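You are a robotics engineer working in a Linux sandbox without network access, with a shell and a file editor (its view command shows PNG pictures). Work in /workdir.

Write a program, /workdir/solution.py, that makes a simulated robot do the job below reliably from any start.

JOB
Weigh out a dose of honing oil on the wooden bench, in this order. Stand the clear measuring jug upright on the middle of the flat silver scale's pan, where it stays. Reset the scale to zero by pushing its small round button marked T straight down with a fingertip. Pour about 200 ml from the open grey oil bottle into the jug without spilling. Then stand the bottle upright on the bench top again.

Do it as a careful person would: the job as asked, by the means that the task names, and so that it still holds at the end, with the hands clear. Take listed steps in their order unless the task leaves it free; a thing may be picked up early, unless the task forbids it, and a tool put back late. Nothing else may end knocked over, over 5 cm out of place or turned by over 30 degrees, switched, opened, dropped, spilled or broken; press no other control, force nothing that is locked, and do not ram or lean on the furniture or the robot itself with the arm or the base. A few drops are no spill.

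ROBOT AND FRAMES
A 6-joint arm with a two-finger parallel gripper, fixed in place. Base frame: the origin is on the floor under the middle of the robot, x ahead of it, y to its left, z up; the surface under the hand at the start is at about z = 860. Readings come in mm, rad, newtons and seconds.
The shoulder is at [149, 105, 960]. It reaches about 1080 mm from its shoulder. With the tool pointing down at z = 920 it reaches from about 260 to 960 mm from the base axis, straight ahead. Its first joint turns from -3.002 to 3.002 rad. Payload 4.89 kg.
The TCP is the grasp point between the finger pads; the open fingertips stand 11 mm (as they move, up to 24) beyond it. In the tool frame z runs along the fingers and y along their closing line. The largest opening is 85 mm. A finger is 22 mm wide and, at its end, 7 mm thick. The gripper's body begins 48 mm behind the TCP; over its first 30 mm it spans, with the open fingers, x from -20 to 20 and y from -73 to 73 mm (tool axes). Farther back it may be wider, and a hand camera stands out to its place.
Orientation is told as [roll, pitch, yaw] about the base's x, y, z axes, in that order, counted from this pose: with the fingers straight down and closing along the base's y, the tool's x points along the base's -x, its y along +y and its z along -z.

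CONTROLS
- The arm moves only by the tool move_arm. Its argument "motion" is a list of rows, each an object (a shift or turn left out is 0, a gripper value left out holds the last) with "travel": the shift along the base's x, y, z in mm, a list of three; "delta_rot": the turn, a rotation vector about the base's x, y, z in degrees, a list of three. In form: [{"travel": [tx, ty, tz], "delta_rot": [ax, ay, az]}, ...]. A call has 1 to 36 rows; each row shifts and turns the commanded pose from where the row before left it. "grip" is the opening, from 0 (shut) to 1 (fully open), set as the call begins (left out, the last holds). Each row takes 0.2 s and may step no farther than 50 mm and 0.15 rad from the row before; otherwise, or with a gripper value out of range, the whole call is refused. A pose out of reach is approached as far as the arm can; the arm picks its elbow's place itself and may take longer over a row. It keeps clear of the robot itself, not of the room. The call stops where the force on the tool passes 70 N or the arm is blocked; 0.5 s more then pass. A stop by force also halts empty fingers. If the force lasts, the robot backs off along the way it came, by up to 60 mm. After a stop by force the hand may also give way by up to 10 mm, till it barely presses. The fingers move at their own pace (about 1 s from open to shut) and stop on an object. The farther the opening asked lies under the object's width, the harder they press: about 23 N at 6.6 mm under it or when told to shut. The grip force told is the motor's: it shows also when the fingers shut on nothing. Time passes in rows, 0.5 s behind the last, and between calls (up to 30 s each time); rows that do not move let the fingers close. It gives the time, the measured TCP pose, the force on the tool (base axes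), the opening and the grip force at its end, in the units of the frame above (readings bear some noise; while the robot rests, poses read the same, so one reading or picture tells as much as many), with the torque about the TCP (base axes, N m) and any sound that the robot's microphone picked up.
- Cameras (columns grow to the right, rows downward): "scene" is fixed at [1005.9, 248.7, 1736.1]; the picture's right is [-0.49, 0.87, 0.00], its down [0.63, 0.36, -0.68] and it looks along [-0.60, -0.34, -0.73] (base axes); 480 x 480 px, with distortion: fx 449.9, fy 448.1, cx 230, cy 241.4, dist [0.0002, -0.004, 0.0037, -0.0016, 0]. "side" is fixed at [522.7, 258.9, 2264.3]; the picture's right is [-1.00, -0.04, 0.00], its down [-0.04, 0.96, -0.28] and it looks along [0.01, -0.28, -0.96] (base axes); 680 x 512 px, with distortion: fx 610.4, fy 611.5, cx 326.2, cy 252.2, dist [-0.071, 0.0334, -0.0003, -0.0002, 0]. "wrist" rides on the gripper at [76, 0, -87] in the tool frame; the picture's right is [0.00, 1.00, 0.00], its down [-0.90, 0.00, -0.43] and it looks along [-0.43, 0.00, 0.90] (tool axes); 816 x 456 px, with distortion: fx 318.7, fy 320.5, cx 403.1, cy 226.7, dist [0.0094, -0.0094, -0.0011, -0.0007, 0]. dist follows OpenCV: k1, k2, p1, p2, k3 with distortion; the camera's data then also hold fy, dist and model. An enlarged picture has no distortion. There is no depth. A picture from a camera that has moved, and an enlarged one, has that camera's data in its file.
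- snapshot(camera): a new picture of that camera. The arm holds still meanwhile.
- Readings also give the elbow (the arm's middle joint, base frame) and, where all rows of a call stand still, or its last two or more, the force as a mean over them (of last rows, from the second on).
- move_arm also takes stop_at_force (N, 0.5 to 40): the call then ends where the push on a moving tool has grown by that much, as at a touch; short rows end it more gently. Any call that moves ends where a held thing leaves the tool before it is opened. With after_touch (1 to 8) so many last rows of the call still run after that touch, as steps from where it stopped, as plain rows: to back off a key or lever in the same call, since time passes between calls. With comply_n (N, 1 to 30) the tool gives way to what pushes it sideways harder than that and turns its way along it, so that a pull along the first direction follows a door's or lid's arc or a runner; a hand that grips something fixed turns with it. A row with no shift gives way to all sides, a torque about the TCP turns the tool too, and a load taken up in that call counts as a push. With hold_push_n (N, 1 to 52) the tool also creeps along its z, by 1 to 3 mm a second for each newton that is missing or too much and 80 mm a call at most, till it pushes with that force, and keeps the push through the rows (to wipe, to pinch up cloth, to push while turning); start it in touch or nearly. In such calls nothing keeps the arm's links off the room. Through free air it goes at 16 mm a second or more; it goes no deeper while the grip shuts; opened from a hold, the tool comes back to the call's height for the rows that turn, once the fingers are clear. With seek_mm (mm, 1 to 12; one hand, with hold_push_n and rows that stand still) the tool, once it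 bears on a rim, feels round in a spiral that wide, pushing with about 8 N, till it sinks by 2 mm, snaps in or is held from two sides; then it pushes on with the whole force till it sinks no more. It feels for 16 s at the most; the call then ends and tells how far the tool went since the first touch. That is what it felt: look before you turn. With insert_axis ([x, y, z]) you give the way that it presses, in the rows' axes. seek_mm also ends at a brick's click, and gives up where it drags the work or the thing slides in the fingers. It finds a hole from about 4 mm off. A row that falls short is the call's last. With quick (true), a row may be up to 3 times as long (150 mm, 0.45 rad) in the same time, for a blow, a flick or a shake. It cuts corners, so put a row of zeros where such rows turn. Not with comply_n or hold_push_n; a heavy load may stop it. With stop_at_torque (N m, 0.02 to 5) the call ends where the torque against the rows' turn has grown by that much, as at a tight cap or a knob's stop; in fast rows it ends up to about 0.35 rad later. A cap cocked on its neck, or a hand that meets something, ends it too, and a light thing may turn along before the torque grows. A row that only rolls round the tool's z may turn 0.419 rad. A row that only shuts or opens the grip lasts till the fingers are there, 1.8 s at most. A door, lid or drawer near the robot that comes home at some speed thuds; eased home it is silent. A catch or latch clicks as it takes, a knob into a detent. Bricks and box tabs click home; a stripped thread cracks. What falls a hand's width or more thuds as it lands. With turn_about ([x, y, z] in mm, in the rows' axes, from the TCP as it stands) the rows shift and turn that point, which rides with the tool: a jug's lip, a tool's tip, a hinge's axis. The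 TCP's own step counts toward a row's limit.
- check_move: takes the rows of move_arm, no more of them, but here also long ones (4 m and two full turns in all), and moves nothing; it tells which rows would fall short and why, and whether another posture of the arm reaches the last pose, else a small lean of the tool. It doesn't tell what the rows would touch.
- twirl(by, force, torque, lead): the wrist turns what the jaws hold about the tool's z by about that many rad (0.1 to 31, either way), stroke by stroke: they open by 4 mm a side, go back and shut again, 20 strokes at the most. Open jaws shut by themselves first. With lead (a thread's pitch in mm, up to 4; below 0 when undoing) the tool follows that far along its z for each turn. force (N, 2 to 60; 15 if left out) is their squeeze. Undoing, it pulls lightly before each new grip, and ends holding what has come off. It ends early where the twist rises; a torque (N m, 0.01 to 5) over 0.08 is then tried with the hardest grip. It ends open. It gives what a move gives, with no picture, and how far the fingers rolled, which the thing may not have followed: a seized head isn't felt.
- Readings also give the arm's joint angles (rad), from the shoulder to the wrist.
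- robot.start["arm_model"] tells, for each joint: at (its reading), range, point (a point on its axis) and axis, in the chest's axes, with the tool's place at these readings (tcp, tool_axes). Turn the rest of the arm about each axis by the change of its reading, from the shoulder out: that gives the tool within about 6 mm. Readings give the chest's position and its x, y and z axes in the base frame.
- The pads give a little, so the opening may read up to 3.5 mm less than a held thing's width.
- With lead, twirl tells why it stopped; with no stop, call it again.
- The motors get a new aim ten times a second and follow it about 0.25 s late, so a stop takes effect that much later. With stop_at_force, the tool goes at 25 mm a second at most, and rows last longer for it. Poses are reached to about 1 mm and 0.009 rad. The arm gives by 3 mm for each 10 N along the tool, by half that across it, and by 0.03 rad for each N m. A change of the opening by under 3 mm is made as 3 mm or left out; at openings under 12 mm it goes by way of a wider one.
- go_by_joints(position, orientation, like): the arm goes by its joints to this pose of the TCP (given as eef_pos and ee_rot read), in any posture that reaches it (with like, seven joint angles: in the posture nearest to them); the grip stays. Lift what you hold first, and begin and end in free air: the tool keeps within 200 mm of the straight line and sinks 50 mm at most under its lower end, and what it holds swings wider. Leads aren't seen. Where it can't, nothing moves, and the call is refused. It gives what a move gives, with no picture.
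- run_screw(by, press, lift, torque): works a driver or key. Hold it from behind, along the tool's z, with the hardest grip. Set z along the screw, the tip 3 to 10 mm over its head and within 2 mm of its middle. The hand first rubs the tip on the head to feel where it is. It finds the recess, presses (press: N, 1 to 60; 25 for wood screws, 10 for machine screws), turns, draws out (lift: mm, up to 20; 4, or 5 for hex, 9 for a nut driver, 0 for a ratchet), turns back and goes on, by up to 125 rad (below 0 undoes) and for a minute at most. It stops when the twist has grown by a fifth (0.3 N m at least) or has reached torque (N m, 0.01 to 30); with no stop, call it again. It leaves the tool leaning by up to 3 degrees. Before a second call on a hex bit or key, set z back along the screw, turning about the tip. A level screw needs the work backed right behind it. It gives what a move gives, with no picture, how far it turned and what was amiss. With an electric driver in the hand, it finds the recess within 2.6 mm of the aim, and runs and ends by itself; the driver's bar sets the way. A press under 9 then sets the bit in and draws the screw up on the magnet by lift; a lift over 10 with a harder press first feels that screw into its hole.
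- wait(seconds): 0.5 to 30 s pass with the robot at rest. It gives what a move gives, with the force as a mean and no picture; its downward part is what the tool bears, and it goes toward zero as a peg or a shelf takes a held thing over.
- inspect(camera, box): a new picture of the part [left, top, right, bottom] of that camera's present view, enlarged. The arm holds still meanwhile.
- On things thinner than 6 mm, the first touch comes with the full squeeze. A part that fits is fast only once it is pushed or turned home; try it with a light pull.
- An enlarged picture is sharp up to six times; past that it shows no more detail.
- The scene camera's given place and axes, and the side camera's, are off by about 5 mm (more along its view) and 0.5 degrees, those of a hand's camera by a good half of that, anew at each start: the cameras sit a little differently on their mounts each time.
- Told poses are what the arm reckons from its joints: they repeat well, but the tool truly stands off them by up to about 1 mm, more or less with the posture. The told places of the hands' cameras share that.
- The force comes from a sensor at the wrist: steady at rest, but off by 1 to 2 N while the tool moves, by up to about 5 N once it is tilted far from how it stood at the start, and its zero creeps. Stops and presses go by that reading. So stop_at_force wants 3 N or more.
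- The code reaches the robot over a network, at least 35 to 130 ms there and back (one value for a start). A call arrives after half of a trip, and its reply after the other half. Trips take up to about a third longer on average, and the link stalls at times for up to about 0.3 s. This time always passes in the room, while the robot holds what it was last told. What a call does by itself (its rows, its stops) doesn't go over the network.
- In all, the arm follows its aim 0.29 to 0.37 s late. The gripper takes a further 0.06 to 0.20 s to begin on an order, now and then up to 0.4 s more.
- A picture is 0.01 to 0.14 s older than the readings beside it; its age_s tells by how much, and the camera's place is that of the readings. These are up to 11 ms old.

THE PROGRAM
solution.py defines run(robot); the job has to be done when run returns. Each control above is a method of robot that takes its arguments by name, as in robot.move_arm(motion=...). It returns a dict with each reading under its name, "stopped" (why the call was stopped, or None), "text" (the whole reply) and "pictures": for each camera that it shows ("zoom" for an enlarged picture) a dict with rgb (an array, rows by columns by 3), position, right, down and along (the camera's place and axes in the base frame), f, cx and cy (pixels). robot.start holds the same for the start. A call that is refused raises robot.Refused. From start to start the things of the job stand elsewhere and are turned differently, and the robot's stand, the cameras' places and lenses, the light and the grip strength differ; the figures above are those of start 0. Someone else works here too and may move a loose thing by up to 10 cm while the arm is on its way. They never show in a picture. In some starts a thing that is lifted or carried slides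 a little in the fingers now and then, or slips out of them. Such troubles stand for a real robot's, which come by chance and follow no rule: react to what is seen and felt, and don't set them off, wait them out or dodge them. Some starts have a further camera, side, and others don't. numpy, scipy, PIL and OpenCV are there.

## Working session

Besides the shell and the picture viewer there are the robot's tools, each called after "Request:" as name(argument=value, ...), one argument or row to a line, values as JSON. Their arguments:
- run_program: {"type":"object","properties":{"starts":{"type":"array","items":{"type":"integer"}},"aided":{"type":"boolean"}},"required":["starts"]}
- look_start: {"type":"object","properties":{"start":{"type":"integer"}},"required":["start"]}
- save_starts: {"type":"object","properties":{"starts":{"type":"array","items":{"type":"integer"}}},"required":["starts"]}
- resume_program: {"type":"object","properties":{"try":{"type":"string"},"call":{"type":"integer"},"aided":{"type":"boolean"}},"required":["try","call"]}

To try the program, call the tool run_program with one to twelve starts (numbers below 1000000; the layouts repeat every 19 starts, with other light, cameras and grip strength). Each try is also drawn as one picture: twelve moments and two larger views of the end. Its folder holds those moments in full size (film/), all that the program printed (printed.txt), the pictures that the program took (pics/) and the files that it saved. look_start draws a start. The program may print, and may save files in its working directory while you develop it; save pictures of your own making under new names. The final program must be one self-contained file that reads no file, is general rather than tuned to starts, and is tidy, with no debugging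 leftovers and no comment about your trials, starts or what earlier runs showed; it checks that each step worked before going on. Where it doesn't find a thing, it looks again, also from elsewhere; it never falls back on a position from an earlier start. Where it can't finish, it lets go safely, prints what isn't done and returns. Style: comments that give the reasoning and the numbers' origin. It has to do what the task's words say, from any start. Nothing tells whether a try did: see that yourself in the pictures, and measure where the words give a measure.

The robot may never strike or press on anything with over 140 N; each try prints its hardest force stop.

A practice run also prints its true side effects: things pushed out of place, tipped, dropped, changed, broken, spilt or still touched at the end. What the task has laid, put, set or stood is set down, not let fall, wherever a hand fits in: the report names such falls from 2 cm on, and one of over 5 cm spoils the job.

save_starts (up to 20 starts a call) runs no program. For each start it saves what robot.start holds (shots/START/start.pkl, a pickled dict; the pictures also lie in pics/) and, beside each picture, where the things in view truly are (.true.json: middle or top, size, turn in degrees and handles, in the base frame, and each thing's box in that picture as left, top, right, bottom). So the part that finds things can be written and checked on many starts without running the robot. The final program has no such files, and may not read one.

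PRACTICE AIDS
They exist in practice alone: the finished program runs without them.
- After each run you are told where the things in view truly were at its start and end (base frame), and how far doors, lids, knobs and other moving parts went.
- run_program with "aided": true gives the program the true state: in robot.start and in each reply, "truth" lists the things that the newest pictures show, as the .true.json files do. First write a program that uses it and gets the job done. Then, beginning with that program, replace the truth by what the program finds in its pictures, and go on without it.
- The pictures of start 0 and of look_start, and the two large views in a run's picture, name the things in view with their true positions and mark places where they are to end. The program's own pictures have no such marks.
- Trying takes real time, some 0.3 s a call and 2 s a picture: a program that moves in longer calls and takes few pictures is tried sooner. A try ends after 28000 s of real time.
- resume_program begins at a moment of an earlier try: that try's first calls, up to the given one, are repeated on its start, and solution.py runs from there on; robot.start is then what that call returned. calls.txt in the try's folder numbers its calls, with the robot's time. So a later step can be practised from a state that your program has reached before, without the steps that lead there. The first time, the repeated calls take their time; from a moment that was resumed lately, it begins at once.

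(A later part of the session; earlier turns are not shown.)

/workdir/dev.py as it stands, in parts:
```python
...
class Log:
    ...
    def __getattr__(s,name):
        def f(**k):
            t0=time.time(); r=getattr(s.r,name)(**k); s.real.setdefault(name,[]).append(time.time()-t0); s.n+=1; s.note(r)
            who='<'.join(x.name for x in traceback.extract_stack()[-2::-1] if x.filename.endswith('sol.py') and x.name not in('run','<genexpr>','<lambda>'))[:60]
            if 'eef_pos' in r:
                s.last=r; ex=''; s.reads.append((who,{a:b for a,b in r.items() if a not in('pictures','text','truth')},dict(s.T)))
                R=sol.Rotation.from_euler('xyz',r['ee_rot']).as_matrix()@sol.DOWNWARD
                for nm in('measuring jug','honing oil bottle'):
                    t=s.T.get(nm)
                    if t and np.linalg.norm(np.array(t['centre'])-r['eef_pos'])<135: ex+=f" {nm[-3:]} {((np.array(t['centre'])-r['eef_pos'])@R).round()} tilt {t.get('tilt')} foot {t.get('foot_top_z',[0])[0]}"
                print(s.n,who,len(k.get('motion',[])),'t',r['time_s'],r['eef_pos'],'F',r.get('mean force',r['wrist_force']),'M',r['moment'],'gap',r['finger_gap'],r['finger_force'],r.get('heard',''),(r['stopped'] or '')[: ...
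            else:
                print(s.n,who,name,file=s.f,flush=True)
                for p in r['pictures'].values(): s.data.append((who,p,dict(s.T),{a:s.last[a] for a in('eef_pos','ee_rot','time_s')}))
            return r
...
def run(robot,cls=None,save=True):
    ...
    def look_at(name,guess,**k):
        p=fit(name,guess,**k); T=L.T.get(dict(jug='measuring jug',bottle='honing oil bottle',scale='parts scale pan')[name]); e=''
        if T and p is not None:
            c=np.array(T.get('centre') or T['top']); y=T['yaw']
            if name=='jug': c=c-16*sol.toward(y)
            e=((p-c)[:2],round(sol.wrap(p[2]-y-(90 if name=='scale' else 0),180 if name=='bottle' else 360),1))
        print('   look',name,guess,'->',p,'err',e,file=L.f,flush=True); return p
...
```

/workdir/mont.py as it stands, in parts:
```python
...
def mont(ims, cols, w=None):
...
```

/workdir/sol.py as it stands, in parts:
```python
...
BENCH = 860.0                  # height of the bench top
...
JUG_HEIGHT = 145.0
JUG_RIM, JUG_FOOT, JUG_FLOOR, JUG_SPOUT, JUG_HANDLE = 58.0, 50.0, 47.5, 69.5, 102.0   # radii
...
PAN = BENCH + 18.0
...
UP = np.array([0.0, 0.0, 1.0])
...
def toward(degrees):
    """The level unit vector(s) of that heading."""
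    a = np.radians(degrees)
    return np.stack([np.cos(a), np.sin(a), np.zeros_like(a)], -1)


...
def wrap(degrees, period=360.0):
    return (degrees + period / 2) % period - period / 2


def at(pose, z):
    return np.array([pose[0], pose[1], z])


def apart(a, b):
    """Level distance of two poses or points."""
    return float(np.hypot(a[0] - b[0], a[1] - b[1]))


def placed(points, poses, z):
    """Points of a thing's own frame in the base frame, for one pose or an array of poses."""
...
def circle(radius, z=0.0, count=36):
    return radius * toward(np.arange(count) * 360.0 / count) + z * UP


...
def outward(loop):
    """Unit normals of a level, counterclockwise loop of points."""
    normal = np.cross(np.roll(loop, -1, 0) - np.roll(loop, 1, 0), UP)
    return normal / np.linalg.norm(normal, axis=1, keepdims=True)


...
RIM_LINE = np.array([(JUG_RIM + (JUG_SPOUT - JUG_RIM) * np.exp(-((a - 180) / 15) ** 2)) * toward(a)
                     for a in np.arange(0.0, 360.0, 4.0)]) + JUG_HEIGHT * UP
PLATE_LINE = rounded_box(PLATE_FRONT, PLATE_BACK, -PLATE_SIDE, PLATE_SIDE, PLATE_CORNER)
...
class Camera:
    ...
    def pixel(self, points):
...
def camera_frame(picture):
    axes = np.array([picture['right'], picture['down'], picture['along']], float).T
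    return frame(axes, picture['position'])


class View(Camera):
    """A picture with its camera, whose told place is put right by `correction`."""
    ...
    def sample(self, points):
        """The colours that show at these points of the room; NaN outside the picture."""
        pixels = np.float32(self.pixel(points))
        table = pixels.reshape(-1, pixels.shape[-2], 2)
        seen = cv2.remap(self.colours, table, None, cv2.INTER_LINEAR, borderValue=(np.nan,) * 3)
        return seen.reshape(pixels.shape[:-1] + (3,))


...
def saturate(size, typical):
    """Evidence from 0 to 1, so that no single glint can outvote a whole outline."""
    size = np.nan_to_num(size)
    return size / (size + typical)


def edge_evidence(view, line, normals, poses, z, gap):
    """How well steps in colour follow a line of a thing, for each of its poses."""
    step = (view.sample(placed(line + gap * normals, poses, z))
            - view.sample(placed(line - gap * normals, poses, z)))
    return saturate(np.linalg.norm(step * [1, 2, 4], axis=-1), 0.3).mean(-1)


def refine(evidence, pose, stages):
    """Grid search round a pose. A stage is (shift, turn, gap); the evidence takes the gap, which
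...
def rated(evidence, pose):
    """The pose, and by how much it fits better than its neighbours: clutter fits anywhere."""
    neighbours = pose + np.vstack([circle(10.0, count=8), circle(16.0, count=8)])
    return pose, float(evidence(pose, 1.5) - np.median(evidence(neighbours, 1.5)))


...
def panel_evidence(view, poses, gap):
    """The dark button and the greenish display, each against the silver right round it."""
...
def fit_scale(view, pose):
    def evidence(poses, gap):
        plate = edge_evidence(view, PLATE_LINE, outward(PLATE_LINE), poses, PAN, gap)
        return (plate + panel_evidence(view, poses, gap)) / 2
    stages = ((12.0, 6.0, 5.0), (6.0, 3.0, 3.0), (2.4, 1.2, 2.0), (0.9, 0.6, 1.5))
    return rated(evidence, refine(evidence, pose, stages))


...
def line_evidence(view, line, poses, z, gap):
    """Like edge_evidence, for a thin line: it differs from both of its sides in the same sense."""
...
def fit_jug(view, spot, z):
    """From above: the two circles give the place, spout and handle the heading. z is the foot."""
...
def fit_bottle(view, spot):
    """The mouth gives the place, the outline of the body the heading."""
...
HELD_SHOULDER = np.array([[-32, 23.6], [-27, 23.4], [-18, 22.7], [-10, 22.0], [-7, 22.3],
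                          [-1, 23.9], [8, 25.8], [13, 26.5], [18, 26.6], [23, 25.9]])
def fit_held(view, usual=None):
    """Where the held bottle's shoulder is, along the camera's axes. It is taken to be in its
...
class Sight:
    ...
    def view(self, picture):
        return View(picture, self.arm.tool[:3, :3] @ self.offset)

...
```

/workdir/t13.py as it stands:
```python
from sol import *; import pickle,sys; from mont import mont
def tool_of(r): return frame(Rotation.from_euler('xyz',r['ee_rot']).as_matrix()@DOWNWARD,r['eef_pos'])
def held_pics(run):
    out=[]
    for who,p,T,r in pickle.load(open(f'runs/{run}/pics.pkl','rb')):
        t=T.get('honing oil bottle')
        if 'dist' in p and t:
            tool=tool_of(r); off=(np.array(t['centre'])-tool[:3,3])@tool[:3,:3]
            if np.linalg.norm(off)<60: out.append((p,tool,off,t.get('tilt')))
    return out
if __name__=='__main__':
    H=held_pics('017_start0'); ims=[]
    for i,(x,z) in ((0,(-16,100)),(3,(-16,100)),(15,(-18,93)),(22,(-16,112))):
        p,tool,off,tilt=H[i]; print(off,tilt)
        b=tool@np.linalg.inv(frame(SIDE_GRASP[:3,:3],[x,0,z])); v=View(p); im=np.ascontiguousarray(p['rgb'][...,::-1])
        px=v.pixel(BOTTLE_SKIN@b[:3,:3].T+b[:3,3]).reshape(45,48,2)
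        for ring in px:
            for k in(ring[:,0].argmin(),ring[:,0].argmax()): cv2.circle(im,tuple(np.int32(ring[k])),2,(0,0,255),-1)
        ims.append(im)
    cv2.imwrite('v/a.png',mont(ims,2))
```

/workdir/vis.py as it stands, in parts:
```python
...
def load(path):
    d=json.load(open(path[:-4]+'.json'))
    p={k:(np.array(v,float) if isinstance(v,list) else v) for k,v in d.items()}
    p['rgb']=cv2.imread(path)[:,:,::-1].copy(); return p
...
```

```bash
cd /workdir; cat > t18.py <<'E'
from t13 import *; import sol
def draw(p,shift):
    v=View(p); im=np.ascontiguousarray(p['rgb'][...,::-1])
    down = np.linspace(*HELD_SHOULDER[[0, -1], 0], 24); half = np.interp(down, *HELD_SHOULDER.T)
    line = np.vstack([np.stack([side * half, down, np.full(24, 63.0)], -1) for side in (-1, 1)])
    for q in v.pixel(v.eye+(line+shift)@v.axes): cv2.circle(im,tuple(np.int32(q)),2,(0,0,255),-1)
    return im
if __name__=='__main__':
    ims=[]
    for run,idx in (('018_start4',(0,2,3,5)),('018_start1',(0,2))):
        H=[h for h in held_pics(run) if np.linalg.norm(h[2])<30]; print(len(H))
        u=fit_held(View(H[0][0]))
        for i in idx:
            s=fit_held(View(H[i][0]),u) if i else u; print(run,i,s,H[i][2]); ims.append(draw(H[i][0],s))
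    cv2.imwrite('v/a.png',mont(ims,2,700))
E
python t18.py
```

```text
28
018_start4 0 [ 4.5 -6.  -8. ] [18.36557866  0.19652599 12.49227354]
018_start4 2 [  4.   0. -24.] [18.58793854 -0.41021863 11.84061913]
018_start4 3 [ 5. -8. -7.] [18.42335819  0.25178909 12.92000292]
018_start4 5 [  4.  -4. -10.] [18.11613809 -0.20040601 12.61567985]
25
018_start1 0 [-1. -6. -3.] [18.91592536  0.48274772 11.88211775]
018_start1 2 [-1. -8. -3.] [17.51481189 -0.10113193 11.27790481]
```

View /workdir/v/a.png

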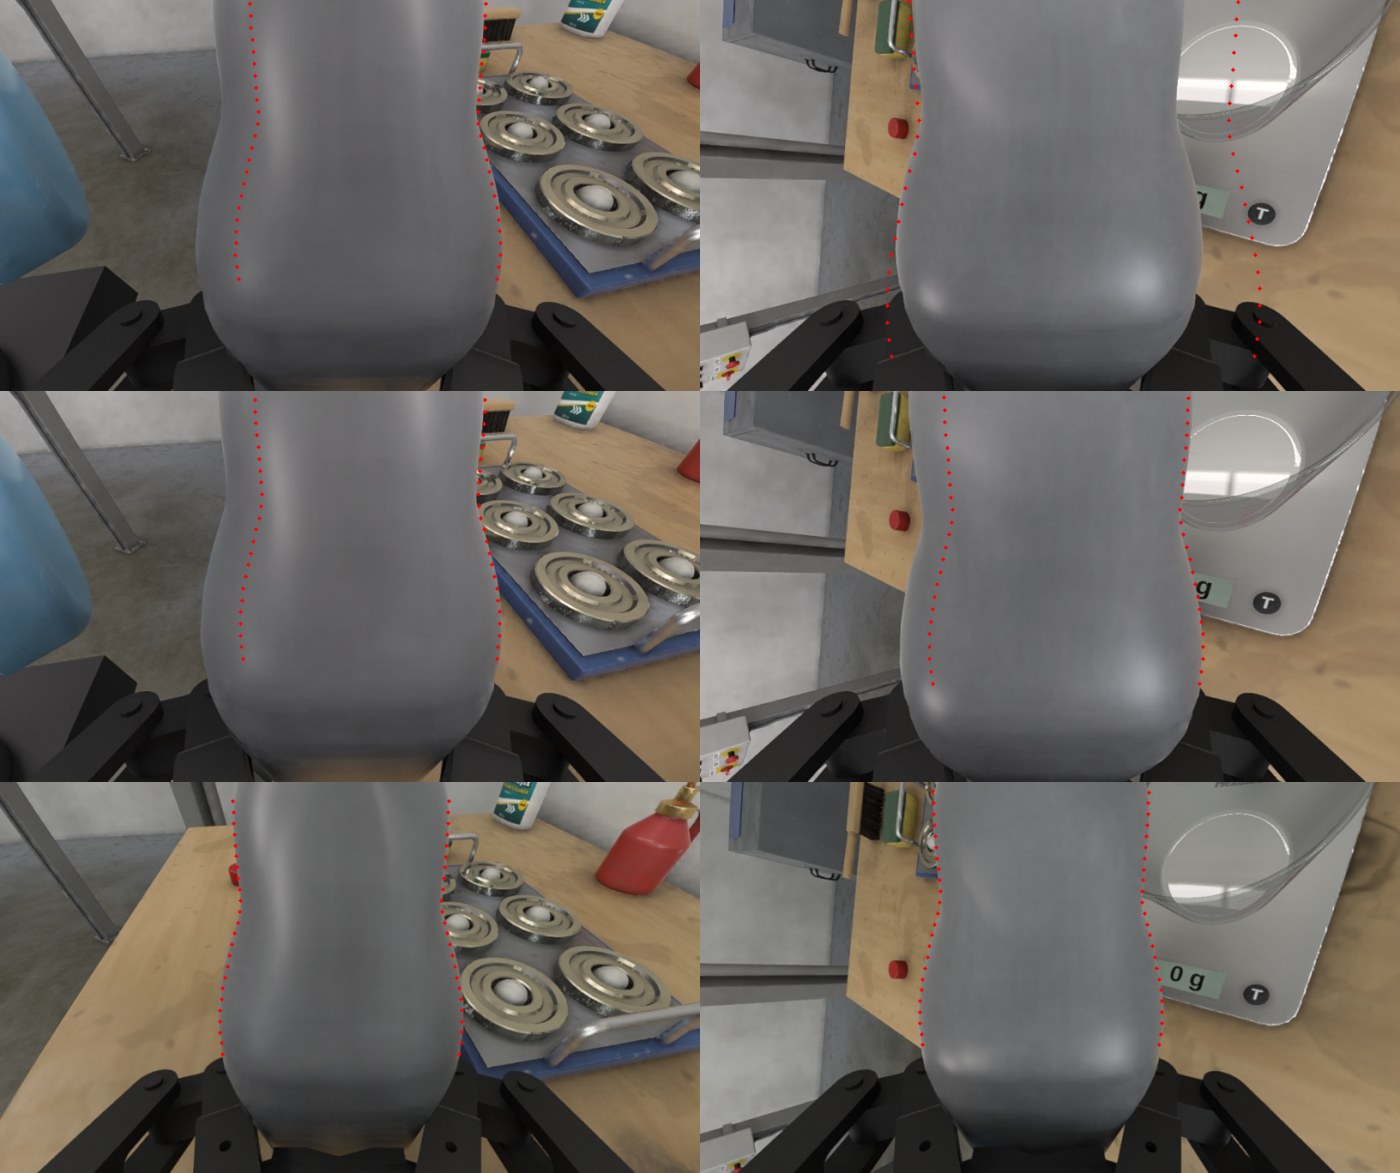

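```bash
cd /workdir; ls shots; cat > t19.py <<'E'
from t13 import *; import glob
np.set_printoptions(precision=1,suppress=True)
for f in sorted(glob.glob('shots/*/start.pkl'),key=lambda s:int(s.split('/')[1])):
    s=pickle.load(open(f,'rb')); p=s['pictures']['wrist']; m=np.linalg.inv(tool_of(s))@camera_frame(p)
    print(f.split('/')[1],m[:3,3],'pitch',np.degrees(np.arctan2(-m[0,2],m[2,2])).round(1),'side',np.degrees(m[1,2]).round(1),'roll',np.degrees(m[0,0]).round(1),p['f'],p['cx'],p['cy'],p['rgb'].shape, np.array(s['arm_model']['point'] if 'point' in s['arm_model'] else 0), s['chest position'],list(s['pictures']))
E
python t19.py
```

```text
0
1
10
11
12
13
14
15
16
17
18
2
3
4
5
6
7
8
9
0 [ 76.    0.2 -86.3] pitch 25.4 side -0.0 roll 0.0 318.7 403.1 226.7 (456, 816, 3) [[  60.     0.     0. ]
 [ 149.2  105.3    0. ]
 [ 149.2  105.3    0. ]
 [   4.9   55.8  417.8]
 [ 280.9 -177.8  569.3]
 [ 362.9  -80.9  569.3]
 [ 439.4 -145.3  469.2]] [-0.0, 0.1, 960.0] ['scene', 'wrist', 'side']
1 [ 76.3  -0.  -86.2] pitch 25.4 side -0.0 roll -0.1 318.7 403.1 226.7 (456, 816, 3) [[  60.     0.     0. ]
 [ 172.2   80.3    0. ]
 [ 172.2   80.3    0. ]
 [  26.6   58.8  419.6]
 [ 242.3 -242.7  547.2]
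 [ 345.6 -168.8  547.2]
 [ 403.6 -250.2  447.1]] [-0.0, 0.1, 960.1] ['scene', 'wrist', 'side']
2 [ 76.2   0.1 -85.7] pitch 25.4 side 0.0 roll 0.0 318.7 403.1 226.7 (456, 816, 3) [[  60.     0.     0. ]
 [ 165.2   89.3    0. ]
 [ 165.2   89.3    0. ]
 [ -25.6  111.6  401.1]
 [ 198.1 -151.8  586.2]
 [ 294.9  -69.6  586.2]
 [ 359.5 -145.8  486.2]] [-0.0, -0.0, 960.0] ['scene', 'wrist', 'side']
3 [ 76.1  -0.2 -86. ] pitch 25.4 side 0.1 roll -0.0 318.7 403.1 226.7 (456, 816, 3) [[ 60.    0.    0. ]
 [ 41.6 136.8   0. ]
 [ 41.6 136.8   0. ]
 [-18.7  -3.5 417.7]
 [354.1  46.6 528. ]
 [337.1 172.5 528. ]
 [436.3 185.8 428.1]] [0.1, 0.1, 960.0] ['scene', 'wrist', 'side']
4 [ 76.1  -0.  -85.9] pitch 25.5 side -0.0 roll -0.0 318.7 403.1 226.7 (456, 816, 3) [[ 60.    0.    0. ]
 [ 63.6 138.    0. ]
 [ 63.6 138.    0. ]
 [-75.9  10.6 402.6]
 [264.    1.6 597.9]
 [267.3 128.6 597.9]
 [367.2 125.9 497.8]] [0.1, 0.0, 960.2] ['scene', 'wrist', 'side']
5 [ 76.6  -0.1 -85.9] pitch 25.4 side -0.0 roll -0.1 318.7 403.1 226.7 (456, 816, 3) [[ 60.    0.    0. ]
 [ 45.2 137.2   0. ]
 [ 45.2 137.2   0. ]
 [-76.4  -7.7 402.5]
 [264.9  29.2 591.9]
 [251.3 155.4 591.9]
 [350.7 166.2 491.9]] [-0.1, 0.1, 960.1] ['scene', 'wrist', 'side']
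6 [ 76.4   0.1 -86.3] pitch 25.6 side 0.0 roll 0.0 318.7 403.1 226.7 (456, 816, 3) [[  60.     0.     0. ]
 [ 198.    -1.4    0. ]
 [ 198.    -1.4    0. ]
 [  67.7   70.4  419.1]
 [  63.9 -313.5  498.4]
 [ 190.9 -314.8  498.4]
 [ 189.6 -414.8  398.5]] [0.0, 0.0, 960.0] ['scene', 'wrist', 'side']
7 [ 76.6   0.  -86. ] pitch 25.5 side -0.1 roll -0.1 318.7 403.1 226.7 (456, 816, 3) [[ 60.    0.    0. ]
 [124.7 121.9   0. ]
 [124.7 121.9   0. ]
 [-61.3  72.3 400.9]
 [239.4 -87.3 595.2]
 [299.   24.8 595.2]
 [387.3 -22.  495.2]] [0.1, 0.3, 960.0] ['scene', 'wrist', 'side']
8 [ 76.5   0.2 -86. ] pitch 25.5 side -0.1 roll -0.1 318.7 403.1 226.7 (456, 816, 3) [[  60.     0.     0. ]
 [ 187.3   53.4    0. ]
 [ 187.3   53.4    0. ]
 [  14.7  125.9  403.4]
 [ 149.7 -195.6  582.6]
 [ 266.8 -146.5  582.6]
 [ 305.5 -238.7  482.6]] [-0.1, -0.1, 960.0] ['scene', 'wrist', 'side']
9 [ 76.6   0.1 -85.7] pitch 25.4 side 0.0 roll -0.0 318.7 403.1 226.7 (456, 816, 3) [[  60.     0.     0. ]
 [ 198.     1.7    0. ]
 [ 198.     1.7    0. ]
 [  65.4  128.   405.3]
 [  70.  -235.2  552.5]
 [ 196.9 -233.6  552.5]
 [ 198.2 -333.6  452.6]] [-0.1, -0.1, 960.0] ['scene', 'wrist', 'side']
10 [ 76.4   0.1 -86. ] pitch 25.5 side 0.1 roll -0.0 318.7 403.1 226.7 (456, 816, 3) [[ 60.    0.    0. ]
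 [ 61.5 138.    0. ]
 [ 61.5 138.    0. ]
 [-61.5   8.3 407.3]
 [264.    4.8 625.7]
 [265.4 131.7 625.7]
 [365.4 130.5 525.7]] [-0.1, 0.1, 959.8] ['scene', 'wrist', 'side']
11 [ 76.6  -0.1 -86. ] pitch 25.5 side 0.0 roll 0.1 318.7 403.1 226.7 (456, 816, 3) [[ 60.    0.    0. ]
 [105.6 130.3   0. ]
 [105.6 130.3   0. ]
 [-79.8  56.4 397.4]
 [250.6 -59.3 573.9]
 [292.6  60.6 573.9]
 [387.   27.5 473.9]] [-0.1, -0.2, 960.0] ['scene', 'wrist', 'side']
12 [ 76.4   0.2 -86. ] pitch 25.6 side -0.0 roll -0.1 318.7 403.1 226.7 (456, 816, 3) [[  60.     0.     0. ]
 [ 193.7   34.2    0. ]
 [ 193.7   34.2    0. ]
 [  59.7   29.3  424. ]
 [ 145.8 -306.9  606.5]
 [ 268.8 -275.4  606.5]
 [ 293.7 -372.2  506.5]] [-0.0, 0.0, 960.1] ['scene', 'wrist', 'side']
13 [ 77.2  -0.  -85.4] pitch 25.5 side -0.1 roll -0.1 318.7 403.1 226.7 (456, 816, 3) [[  60.     0.     0. ]
 [ 197.7    8.7    0. ]
 [ 197.7    8.7    0. ]
 [  63.8   51.3  421.9]
 [  87.8 -327.7  519. ]
 [ 214.5 -319.7  519. ]
 [ 220.8 -419.4  418.9]] [0.1, 0.1, 959.9] ['scene', 'wrist', 'side']
14 [ 76.5  -0.2 -86. ] pitch 25.5 side 0.0 roll 0.0 318.7 403.1 226.7 (456, 816, 3) [[ 60.    0.    0. ]
 [ 85.6 135.6   0. ]
 [ 85.6 135.6   0. ]
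 [-63.3  30.4 405.6]
 [258.5 -30.3 621.2]
 [282.   94.5 621.2]
 [380.3  75.9 521.2]] [0.2, 0.0, 960.1] ['scene', 'wrist', 'side']
15 [ 76.1   0.1 -86.3] pitch 25.4 side -0.0 roll -0.1 318.7 403.1 226.7 (456, 816, 3) [[ 60.    0.    0. ]
 [119.  124.8   0. ]
 [119.  124.8   0. ]
 [-64.9  66.8 400.7]
 [242.8 -78.7 595.1]
 [297.1  36.2 595.1]
 [387.6  -6.5 495.2]] [-0.1, -0.1, 959.9] ['scene', 'wrist', 'side']
16 [ 76.6  -0.4 -85.8] pitch 25.6 side 0.0 roll -0.1 318.7 403.1 226.7 (456, 816, 3) [[ 60.    0.    0. ]
 [ 47.3 137.4   0. ]
 [ 47.3 137.4   0. ]
 [-59.   -4.  408.1]
 [264.7  25.9 627.1]
 [253.  152.4 627.1]
 [352.5 161.8 527.1]] [0.1, 0.2, 960.0] ['scene', 'wrist', 'side']
17 [ 76.1   0.  -85.9] pitch 25.4 side 0.0 roll 0.0 318.7 403.1 226.7 (456, 816, 3) [[  60.     0.     0. ]
 [ 144.2  109.3    0. ]
 [ 144.2  109.3    0. ]
 [ -47.2   91.4  401. ]
 [ 223.4 -117.1  593.3]
 [ 300.9  -16.5  593.3]
 [ 380.2  -77.6  493.4]] [0.1, -0.1, 960.0] ['scene', 'wrist', 'side']
18 [ 76.5   0.1 -85.6] pitch 25.5 side 0.0 roll 0.0 318.7 403.1 226.7 (456, 816, 3) [[  60.     0.     0. ]
 [ 190.    46.4    0. ]
 [ 190.    46.4    0. ]
 [  54.8   35.5  423.5]
 [ 172.1 -293.4  601.7]
 [ 291.7 -250.7  601.7]
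 [ 325.3 -344.9  501.7]] [-0.2, 0.2, 960.0] ['scene', 'wrist', 'side']
```

```bash
cd /workdir; cat > t20.py <<'E'
from t13 import *; import time
np.set_printoptions(precision=2,suppress=True,linewidth=200)
def raw_scale(view,pose):
    return (edge_evidence(view, PLATE_LINE, outward(PLATE_LINE), pose, PAN, 1.5)+panel_evidence(view,pose,1.5))/2
for k in (1,2,3,4):
    D=pickle.load(open(f'runs/018_start{k}/pics.pkl','rb'))
    Z=[d for d in D if 'dist' not in d[1] and 'look_at' in d[0]]
    ds=np.arange(-15,16,3.)
    print('start',k,ds)
    for who,p,T,r in Z[:9]:
        tool=tool_of(r); best=None
        # which thing
        cands={'scale':(np.array(T['parts scale pan'].get('centre') or T['parts scale pan']['top']),0)}
        j=T['measuring jug']; cands['jug']=(np.array(j['centre'])-16*toward(j['yaw']),j['yaw'])
        b=T['honing oil bottle']; cands['bottle']=(np.array(b['centre']),b['yaw'])
        v=View(p); c=np.array(p['rgb'].shape[1::-1])/2
        name=min(cands,key=lambda n:np.linalg.norm(v.pixel(cands[n][0]+(-25*toward(0) if n=='scale' else 60*UP))-c))
        g=at(cands[name][0],cands[name][1]); out=[]
        t=time.time()
        for d in ds:
            v=View(p,tool[:3,2]*d)
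            if name=='scale': q,e=fit_scale(v,g)
            elif name=='jug': q,e=fit_jug(v,g,PAN if j['centre'][2]>940 else BENCH)
            else: q,e=fit_bottle(v,g)
            out.append(e)
        print(name.ljust(7),np.array(out),ds[np.argmax(out)],round((time.time()-t)/11,2))
    H=[h for h in held_pics(f'018_start{k}') if np.linalg.norm(h[2])<30]
E
python t20.py
```

```text
start 1 [-15. -12.  -9.  -6.  -3.   0.   3.   6.   9.  12.  15.]
scale   [0.33 0.34 0.41 0.48 0.51 0.53 0.51 0.48 0.45 0.41 0.4 ] 0.0 0.03
scale   [0.33 0.35 0.41 0.48 0.53 0.53 0.49 0.47 0.45 0.42 0.4 ] 0.0 0.03
bottle  [0.43 0.46 0.49 0.51 0.52 0.52 0.51 0.48 0.44 0.4  0.33] 0.0 0.06
jug     [0.23 0.27 0.28 0.33 0.47 0.49 0.38 0.3  0.31 0.25 0.21] 0.0 0.03
jug     [0.13 0.13 0.15 0.17 0.18 0.19 0.21 0.23 0.25 0.25 0.22] 9.0 0.03
scale   [0.33 0.35 0.39 0.44 0.48 0.49 0.46 0.45 0.44 0.4  0.38] 0.0 0.03
scale   [0.33 0.36 0.39 0.45 0.48 0.49 0.46 0.45 0.44 0.41 0.39] 0.0 0.03
bottle  [0.43 0.47 0.49 0.52 0.53 0.53 0.52 0.49 0.45 0.4  0.33] 0.0 0.06
bottle  [0.45 0.48 0.51 0.53 0.54 0.54 0.53 0.51 0.46 0.4  0.32] -3.0 0.06
start 2 [-15. -12.  -9.  -6.  -3.   0.   3.   6.   9.  12.  15.]
scale   [0.31 0.33 0.34 0.4  0.46 0.49 0.5  0.48 0.46 0.44 0.4 ] 3.0 0.03
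scale   [0.31 0.33 0.36 0.41 0.48 0.51 0.51 0.47 0.45 0.41 0.39] 0.0 0.03
bottle  [0.38 0.41 0.44 0.47 0.49 0.49 0.49 0.48 0.44 0.39 0.34] 0.0 0.05
jug     [0.18 0.19 0.23 0.23 0.3  0.4  0.39 0.29 0.27 0.27 0.24] 0.0 0.03
jug     [0.16 0.16 0.17 0.18 0.21 0.25 0.26 0.21 0.18 0.16 0.14] 3.0 0.03
jug     [0.18 0.19 0.21 0.23 0.29 0.4  0.4  0.29 0.25 0.23 0.21] 3.0 0.03
jug     [0.12 0.12 0.14 0.15 0.15 0.18 0.16 0.19 0.21 0.2  0.19] 9.0 0.03
scale   [0.3  0.33 0.35 0.38 0.43 0.46 0.46 0.44 0.42 0.41 0.38] 3.0 0.03
scale   [0.32 0.34 0.36 0.38 0.43 0.46 0.47 0.44 0.43 0.42 0.39] 3.0 0.03
start 3 [-15. -12.  -9.  -6.  -3.   0.   3.   6.   9.  12.  15.]
scale   [0.33 0.36 0.44 0.49 0.51 0.51 0.47 0.44 0.39 0.37 0.36] -3.0 0.03
scale   [0.34 0.38 0.44 0.5  0.52 0.51 0.47 0.45 0.4  0.4  0.38] -3.0 0.03
bottle  [0.42 0.44 0.46 0.48 0.49 0.49 0.47 0.44 0.39 0.33 0.25] -3.0 0.05
jug     [0.22 0.25 0.25 0.36 0.42 0.41 0.29 0.24 0.23 0.2  0.18] -3.0 0.02
jug     [0.1  0.14 0.15 0.22 0.21 0.21 0.2  0.19 0.19 0.16 0.12] -6.0 0.02
scale   [0.33 0.35 0.41 0.45 0.46 0.46 0.44 0.42 0.39 0.38 0.37] -3.0 0.03
scale   [0.34 0.37 0.41 0.45 0.47 0.46 0.44 0.43 0.4  0.38 0.36] -3.0 0.03
bottle  [0.43 0.45 0.47 0.48 0.49 0.48 0.46 0.43 0.38 0.32 0.25] -3.0 0.05
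bottle  [0.43 0.46 0.48 0.5  0.51 0.5  0.49 0.46 0.42 0.36 0.29] -3.0 0.05
start 4 [-15. -12.  -9.  -6.  -3.   0.   3.   6.   9.  12.  15.]
scale   [0.27 0.29 0.3  0.32 0.35 0.37 0.44 0.51 0.54 0.54 0.5 ] 12.0 0.03
scale   [0.27 0.3  0.32 0.33 0.34 0.39 0.45 0.52 0.54 0.54 0.5 ] 9.0 0.03
bottle  [0.35 0.36 0.38 0.42 0.46 0.48 0.52 0.54 0.54 0.54 0.52] 9.0 0.05
jug     [0.16 0.17 0.17 0.2  0.24 0.23 0.25 0.39 0.45 0.4  0.31] 9.0 0.02
jug     [0.11 0.12 0.13 0.12 0.15 0.17 0.17 0.18 0.2  0.21 0.23] 15.0 0.03
scale   [0.27 0.27 0.29 0.31 0.33 0.36 0.41 0.46 0.49 0.48 0.45] 9.0 0.03
scale   [0.28 0.28 0.3  0.32 0.34 0.36 0.39 0.46 0.49 0.49 0.46] 12.0 0.03
bottle  [0.34 0.36 0.38 0.41 0.45 0.48 0.52 0.54 0.54 0.54 0.52] 9.0 0.05
bottle  [0.34 0.36 0.39 0.43 0.46 0.49 0.52 0.54 0.54 0.54 0.52] 9.0 0.05
```

```bash
cd /workdir; cat > t21.py <<'E'
from t13 import *; import time
np.set_printoptions(precision=2,suppress=True,linewidth=200)
ims=[]
for k,dz in ((1,0),(2,1.5),(3,-2),(4,10)):
    D=pickle.load(open(f'runs/018_start{k}/pics.pkl','rb'))
    for who,p,T,r in D:
        j=T['measuring jug']
        if 'dist' in p or j['centre'][2]<940 or 'place_jug' not in who: continue
        tool=tool_of(r); v=View(p,tool[:3,2]*dz); g=at(np.array(j['centre'])-16*toward(j['yaw']),j['yaw'])
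        q,e=fit_jug(v,g,PAN); im=np.ascontiguousarray(p['rgb'][...,::-1])
        print(k,q-g,e,im.shape,p['f'])
        for pts in (RIM_LINE[::3],circle(JUG_FLOOR,4.0,18)):
            for x in v.pixel(placed(pts,q,PAN)): cv2.circle(im,tuple(np.int32(x)),1,(0,0,255),-1)
        ims.append(im); break
cv2.imwrite('v/a.png',mont(ims,2,750))
E
python t21.py
```

```text
1 [ -2.   -2.5 360. ] 0.19170500704632426 (453, 816, 3) 500.0
2 [  6.5  -1.  357. ] 0.17380608934152875 (453, 816, 3) 500.0
3 [ -1.   -0.5 359. ] 0.20709258103046393 (453, 816, 3) 534.9
4 [ -7.5   2.  359. ] 0.2017635700620554 (453, 816, 3) 498.2
```

View /workdir/v/a.png

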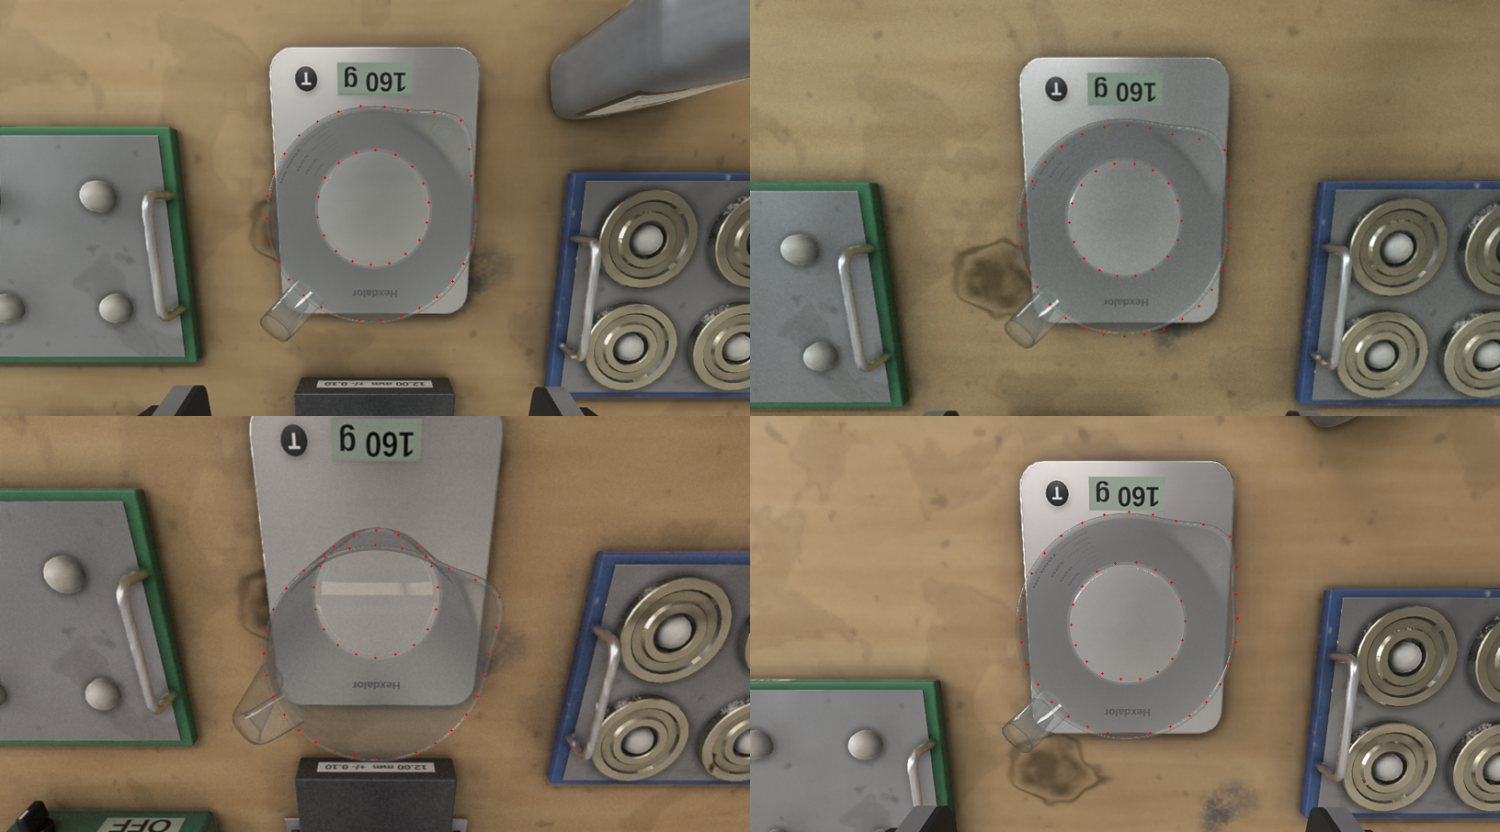

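```bash
cd /workdir; cat > t22.py <<'E'
from t13 import *; import time,glob,sol
np.set_printoptions(precision=2,suppress=True,linewidth=200)
for f in sorted(glob.glob('runs/011_start*/data.pkl'))[:2]+sorted(glob.glob('runs/008_start*/data.pkl'))[:1]:
    D=pickle.load(open(f,'rb')); print(f,[(d[0],d[1]['rgb'].shape[:2],'dist' in d[1]) for d in D], type(D[0][2]))
print(D[0][2] if not isinstance(D[0][2],dict) else list(D[0][2].items())[:2])
E
python t22.py | cut -c1-1500
```

```text
runs/011_start10/data.pkl [('survey', (456, 816), True), ('survey', (456, 816), True), ('survey', (456, 816), True), ('scale', (456, 816), True), ('scalez', (453, 816), False), ('jug', (456, 816), True), ('jugz', (453, 816), False), ('bottle', (456, 816), True), ('bottlez', (453, 816), False), ('pinch', (456, 816), True), ('held', (456, 816), True), ('held', (456, 816), True), ('onscale', (456, 816), True), ('onscalez', (453, 816), False), ('neck', (456, 816), True)] <class 'dict'>
runs/011_start11/data.pkl [('survey', (456, 816), True), ('survey', (456, 816), True), ('survey', (456, 816), True), ('scale', (456, 816), True), ('scalez', (453, 816), False), ('jug', (456, 816), True), ('jugz', (453, 816), False), ('bottle', (456, 816), True), ('bottlez', (453, 816), False), ('pinch', (456, 816), True), ('held', (456, 816), True), ('held', (456, 816), True), ('onscale', (456, 816), True), ('onscalez', (453, 816), False), ('neck', (456, 816), True)] <class 'dict'>
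runs/008_start0/data.pkl [('survey', (456, 816), True), ('survey', (456, 816), True), ('survey', (456, 816), True), ('scale', (456, 816), True), ('scalez', (453, 816), False), ('jug', (456, 816), True), ('jugz', (453, 816), False), ('bottle', (456, 816), True), ('bottlez', (453, 816), False)] <class 'dict'>
[('measuring jug', {'name': 'measuring jug', 'centre': [503.0, -449.0, 932.0], 'size': [173.0, 120.0, 145.0], 'yaw': 89.0, 'tilt': 0, 'foot_top_z': [860.0, 1005.0], 'handles': [[504.0, -369.0, 940.0]]}), ('parts scale pan', {'name': 'parts scale pan', 'top': [718.0, -206.0, 878.0], 'size': [146.0, 140.0], 'yaw': -90.0})]
```

```bash
cd /workdir; cat > t22.py <<'E'
from t13 import *; import time,glob,sol
np.set_printoptions(precision=2,suppress=True,linewidth=200)
def jpose(j): return at(np.array(j['centre'])-16*toward(j['yaw']),j['yaw'])
def depth(p,T):
    g=at(T['parts scale pan']['top'],0); ds=np.arange(-15,15.1,1.5); F=[fit_scale(View(p,-UP*d),g) for d in ds]; k=np.argmax([f[1] for f in F])
    return -UP*ds[k]-(F[k][0]-g)*[1,1,0]
S=[]  # (label, view, guess, z, true?)
for f in sorted(glob.glob('runs/011_start*/data.pkl'))+sorted(glob.glob('runs/008_start*/data.pkl')):
    D=pickle.load(open(f,'rb')); lab=f[5:16]
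    sz=[d for d in D if d[0]=='scalez'][0]; c=depth(sz[1],sz[2]); 
    S.append((lab+' barepan',View(sz[1],c),at(sz[2]['parts scale pan']['top'],0),PAN,False))
    for d in D:
        j=d[2].get('measuring jug')
        if not j or j['tilt']>3: continue
        z=PAN if j['centre'][2]>940 else BENCH
        if d[0] in('jugz','onscalez','onscale','pinch'): S.append((lab+' '+d[0],View(d[1],c),jpose(j),z,True))
        if d[0] in('jugz','pinch'):
            for a in (0,120,240): S.append((lab+' off'+d[0],View(d[1],c),jpose(j)+40*toward(a),z,False))
for k in (1,2,3,4):
    D=pickle.load(open(f'runs/018_start{k}/pics.pkl','rb')); sz=[d for d in D if 'dist' not in d[1]][0]; c=depth(sz[1],sz[2])
    for who,p,T,r in D:
        j=T.get('measuring jug')
        if j and 'dist' not in p and j['centre'][2]>940 and 'place_jug' in who:
            S.append((f'018_{k} onscalez',View(p,c),jpose(j),PAN,True))
        if j and 'dist' in p and 'reach<move<place_jug' in who and k!=2:
            S.append((f'018_{k} pinch',View(p,c),jpose(j),BENCH,True))
pickle.dump(S,open('v/jugset.pkl','wb'))
E
python t22.py; cat > t23.py <<'E'
from t13 import *; import sol,collections
np.set_printoptions(precision=2,suppress=True,linewidth=250)
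S=pickle.load(open('v/jugset.pkl','rb'))
def step_ev(view,line,normals,poses,z,gap,typ):
    step = (view.sample(placed(line + gap * normals, poses, z)) - view.sample(placed(line - gap * normals, poses, z)))
    return saturate(np.linalg.norm(step * [1, 2, 4], axis=-1), typ).mean(-1)
def mk(wr,ws,wf,typ):
  def fit_jug(view, spot, z):
    floor = circle(JUG_FLOOR, 4.0)
    sides = np.array([[x, y, JUG_HEIGHT - 7] for y in (-10, 10) for x in range(62, 88, 4)], float)
    def round_parts(poses, gap, rim=circle(JUG_RIM, JUG_HEIGHT, 90)):
        return (wr * line_evidence(view, rim, poses, z, gap) + ws*step_ev(view,rim,outward(rim),poses,z,gap,typ)
                + wf * step_ev(view, floor, outward(floor), poses, z, 1.5 * gap,typ))
    def whole(poses, gap):
        handle = step_ev(view, sides, np.sign(sides) * [0, 1, 0], poses, z, 1.5 * gap,typ)
        return round_parts(poses, gap, RIM_LINE) + 0.15 * handle
    pose = refine(round_parts, at(spot, 0.0), ((12.0, 0.0, 3.0), (4.5, 0.0, 2.0), (1.5, 0.0, 1.5)))
    poses = np.array([at(pose, heading) for heading in np.arange(0.0, 360.0, 3.0)])
    return rated(whole, refine(whole, poses[whole(poses, 2.0).argmax()], [(1.5, 3.0, 1.5)]))
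  return fit_jug
rng=np.random.default_rng(0)
for name,f in (('old',fit_jug),('a',mk(.5,0,.35,.12)),('b',mk(.35,.25,.3,.3)),('c',mk(.35,.25,.3,.12)),('d',mk(.4,.15,.3,.12))):
    R=collections.defaultdict(list)
    for lab,v,g,z,true in S:
        q,e=f(v,g+np.r_[rng.uniform(-5,5,2),0],z); R[lab.split()[-1]].append((e,apart(q,g),abs(wrap(q[2]-g[2]))))
    print(name)
    for k,r in R.items():
        r=np.array(r)
        print('  ',k.ljust(9),len(r),'ev min/med/max',np.percentile(r[:,0],[0,50,100]), '' if k.startswith(('off','bare')) else f'err {np.percentile(r[:,1],[50,100])} yaw {np.percentile(r[:,2],[50,100])}')
E
python t23.py
```

```text
old
   barepan   13 ev min/med/max [0.05 0.07 0.1 ] 
   jugz      13 ev min/med/max [0.35 0.4  0.46] err [1.81 2.66] yaw [0. 1.]
   offjugz   39 ev min/med/max [0.03 0.05 0.09] 
   pinch     10 ev min/med/max [0.16 0.2  0.3 ] err [ 3.86 10.55] yaw [ 46. 169.]
   offpinch  21 ev min/med/max [0.04 0.07 0.12] 
   onscale   6 ev min/med/max [0.11 0.17 0.21] err [2.09 5.73] yaw [ 1. 19.]
   onscalez  16 ev min/med/max [0.17 0.22 0.27] err [1.8  3.38] yaw [1.5 3. ]
a
   barepan   13 ev min/med/max [0.05 0.08 0.12] 
   jugz      13 ev min/med/max [0.38 0.43 0.48] err [1.72 2.71] yaw [0. 1.]
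   offjugz   39 ev min/med/max [0.03 0.06 0.09] 
   pinch     10 ev min/med/max [0.17 0.23 0.31] err [4.1  9.47] yaw [ 46. 169.]
   offpinch  21 ev min/med/max [0.05 0.07 0.1 ] 
   onscale   6 ev min/med/max [0.15 0.2  0.24] err [1.63 2.65] yaw [ 1. 18.]
   onscalez  16 ev min/med/max [0.2  0.25 0.31] err [1.84 3.29] yaw [1.5 3. ]
b
   barepan   13 ev min/med/max [0.07 0.09 0.13] 
   jugz      13 ev min/med/max [0.32 0.35 0.4 ] err [1.86 2.74] yaw [0. 1.]
   offjugz   39 ev min/med/max [0.02 0.05 0.09] 
   pinch     10 ev min/med/max [0.18 0.19 0.27] err [3.85 9.33] yaw [ 21. 169.]
   offpinch  21 ev min/med/max [0.03 0.07 0.11] 
   onscale   6 ev min/med/max [0.15 0.19 0.23] err [1.72 4.18] yaw [1. 2.]
   onscalez  16 ev min/med/max [0.18 0.23 0.28] err [1.67 2.93] yaw [1. 2.]
c
   barepan   13 ev min/med/max [0.09 0.1  0.14] 
   jugz      13 ev min/med/max [0.37 0.4  0.45] err [1.82 2.73] yaw [0. 1.]
   offjugz   39 ev min/med/max [0.02 0.06 0.09] 
   pinch     10 ev min/med/max [0.2  0.23 0.29] err [ 3.6  10.33] yaw [  3.5 169. ]
   offpinch  21 ev min/med/max [0.03 0.07 0.11] 
   onscale   6 ev min/med/max [0.18 0.23 0.27] err [1.85 3.88] yaw [1. 2.]
   onscalez  16 ev min/med/max [0.21 0.29 0.34] err [1.68 3.04] yaw [ 1. 14.]
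d
   barepan   13 ev min/med/max [0.07 0.09 0.12] 
   jugz      13 ev min/med/max [0.36 0.4  0.46] err [1.8  2.59] yaw [0. 1.]
   offjugz   39 ev min/med/max [0.02 0.06 0.09] 
   pinch     10 ev min/med/max [0.2  0.21 0.29] err [3.82 9.59] yaw [ 23. 169.]
   offpinch  21 ev min/med/max [0.04 0.06 0.11] 
   onscale   6 ev min/med/max [0.15 0.21 0.25] err [2.1  5.17] yaw [1. 3.]
   onscalez  16 ev min/med/max [0.2  0.26 0.32] err [1.63 3.03] yaw [1. 2.]
```

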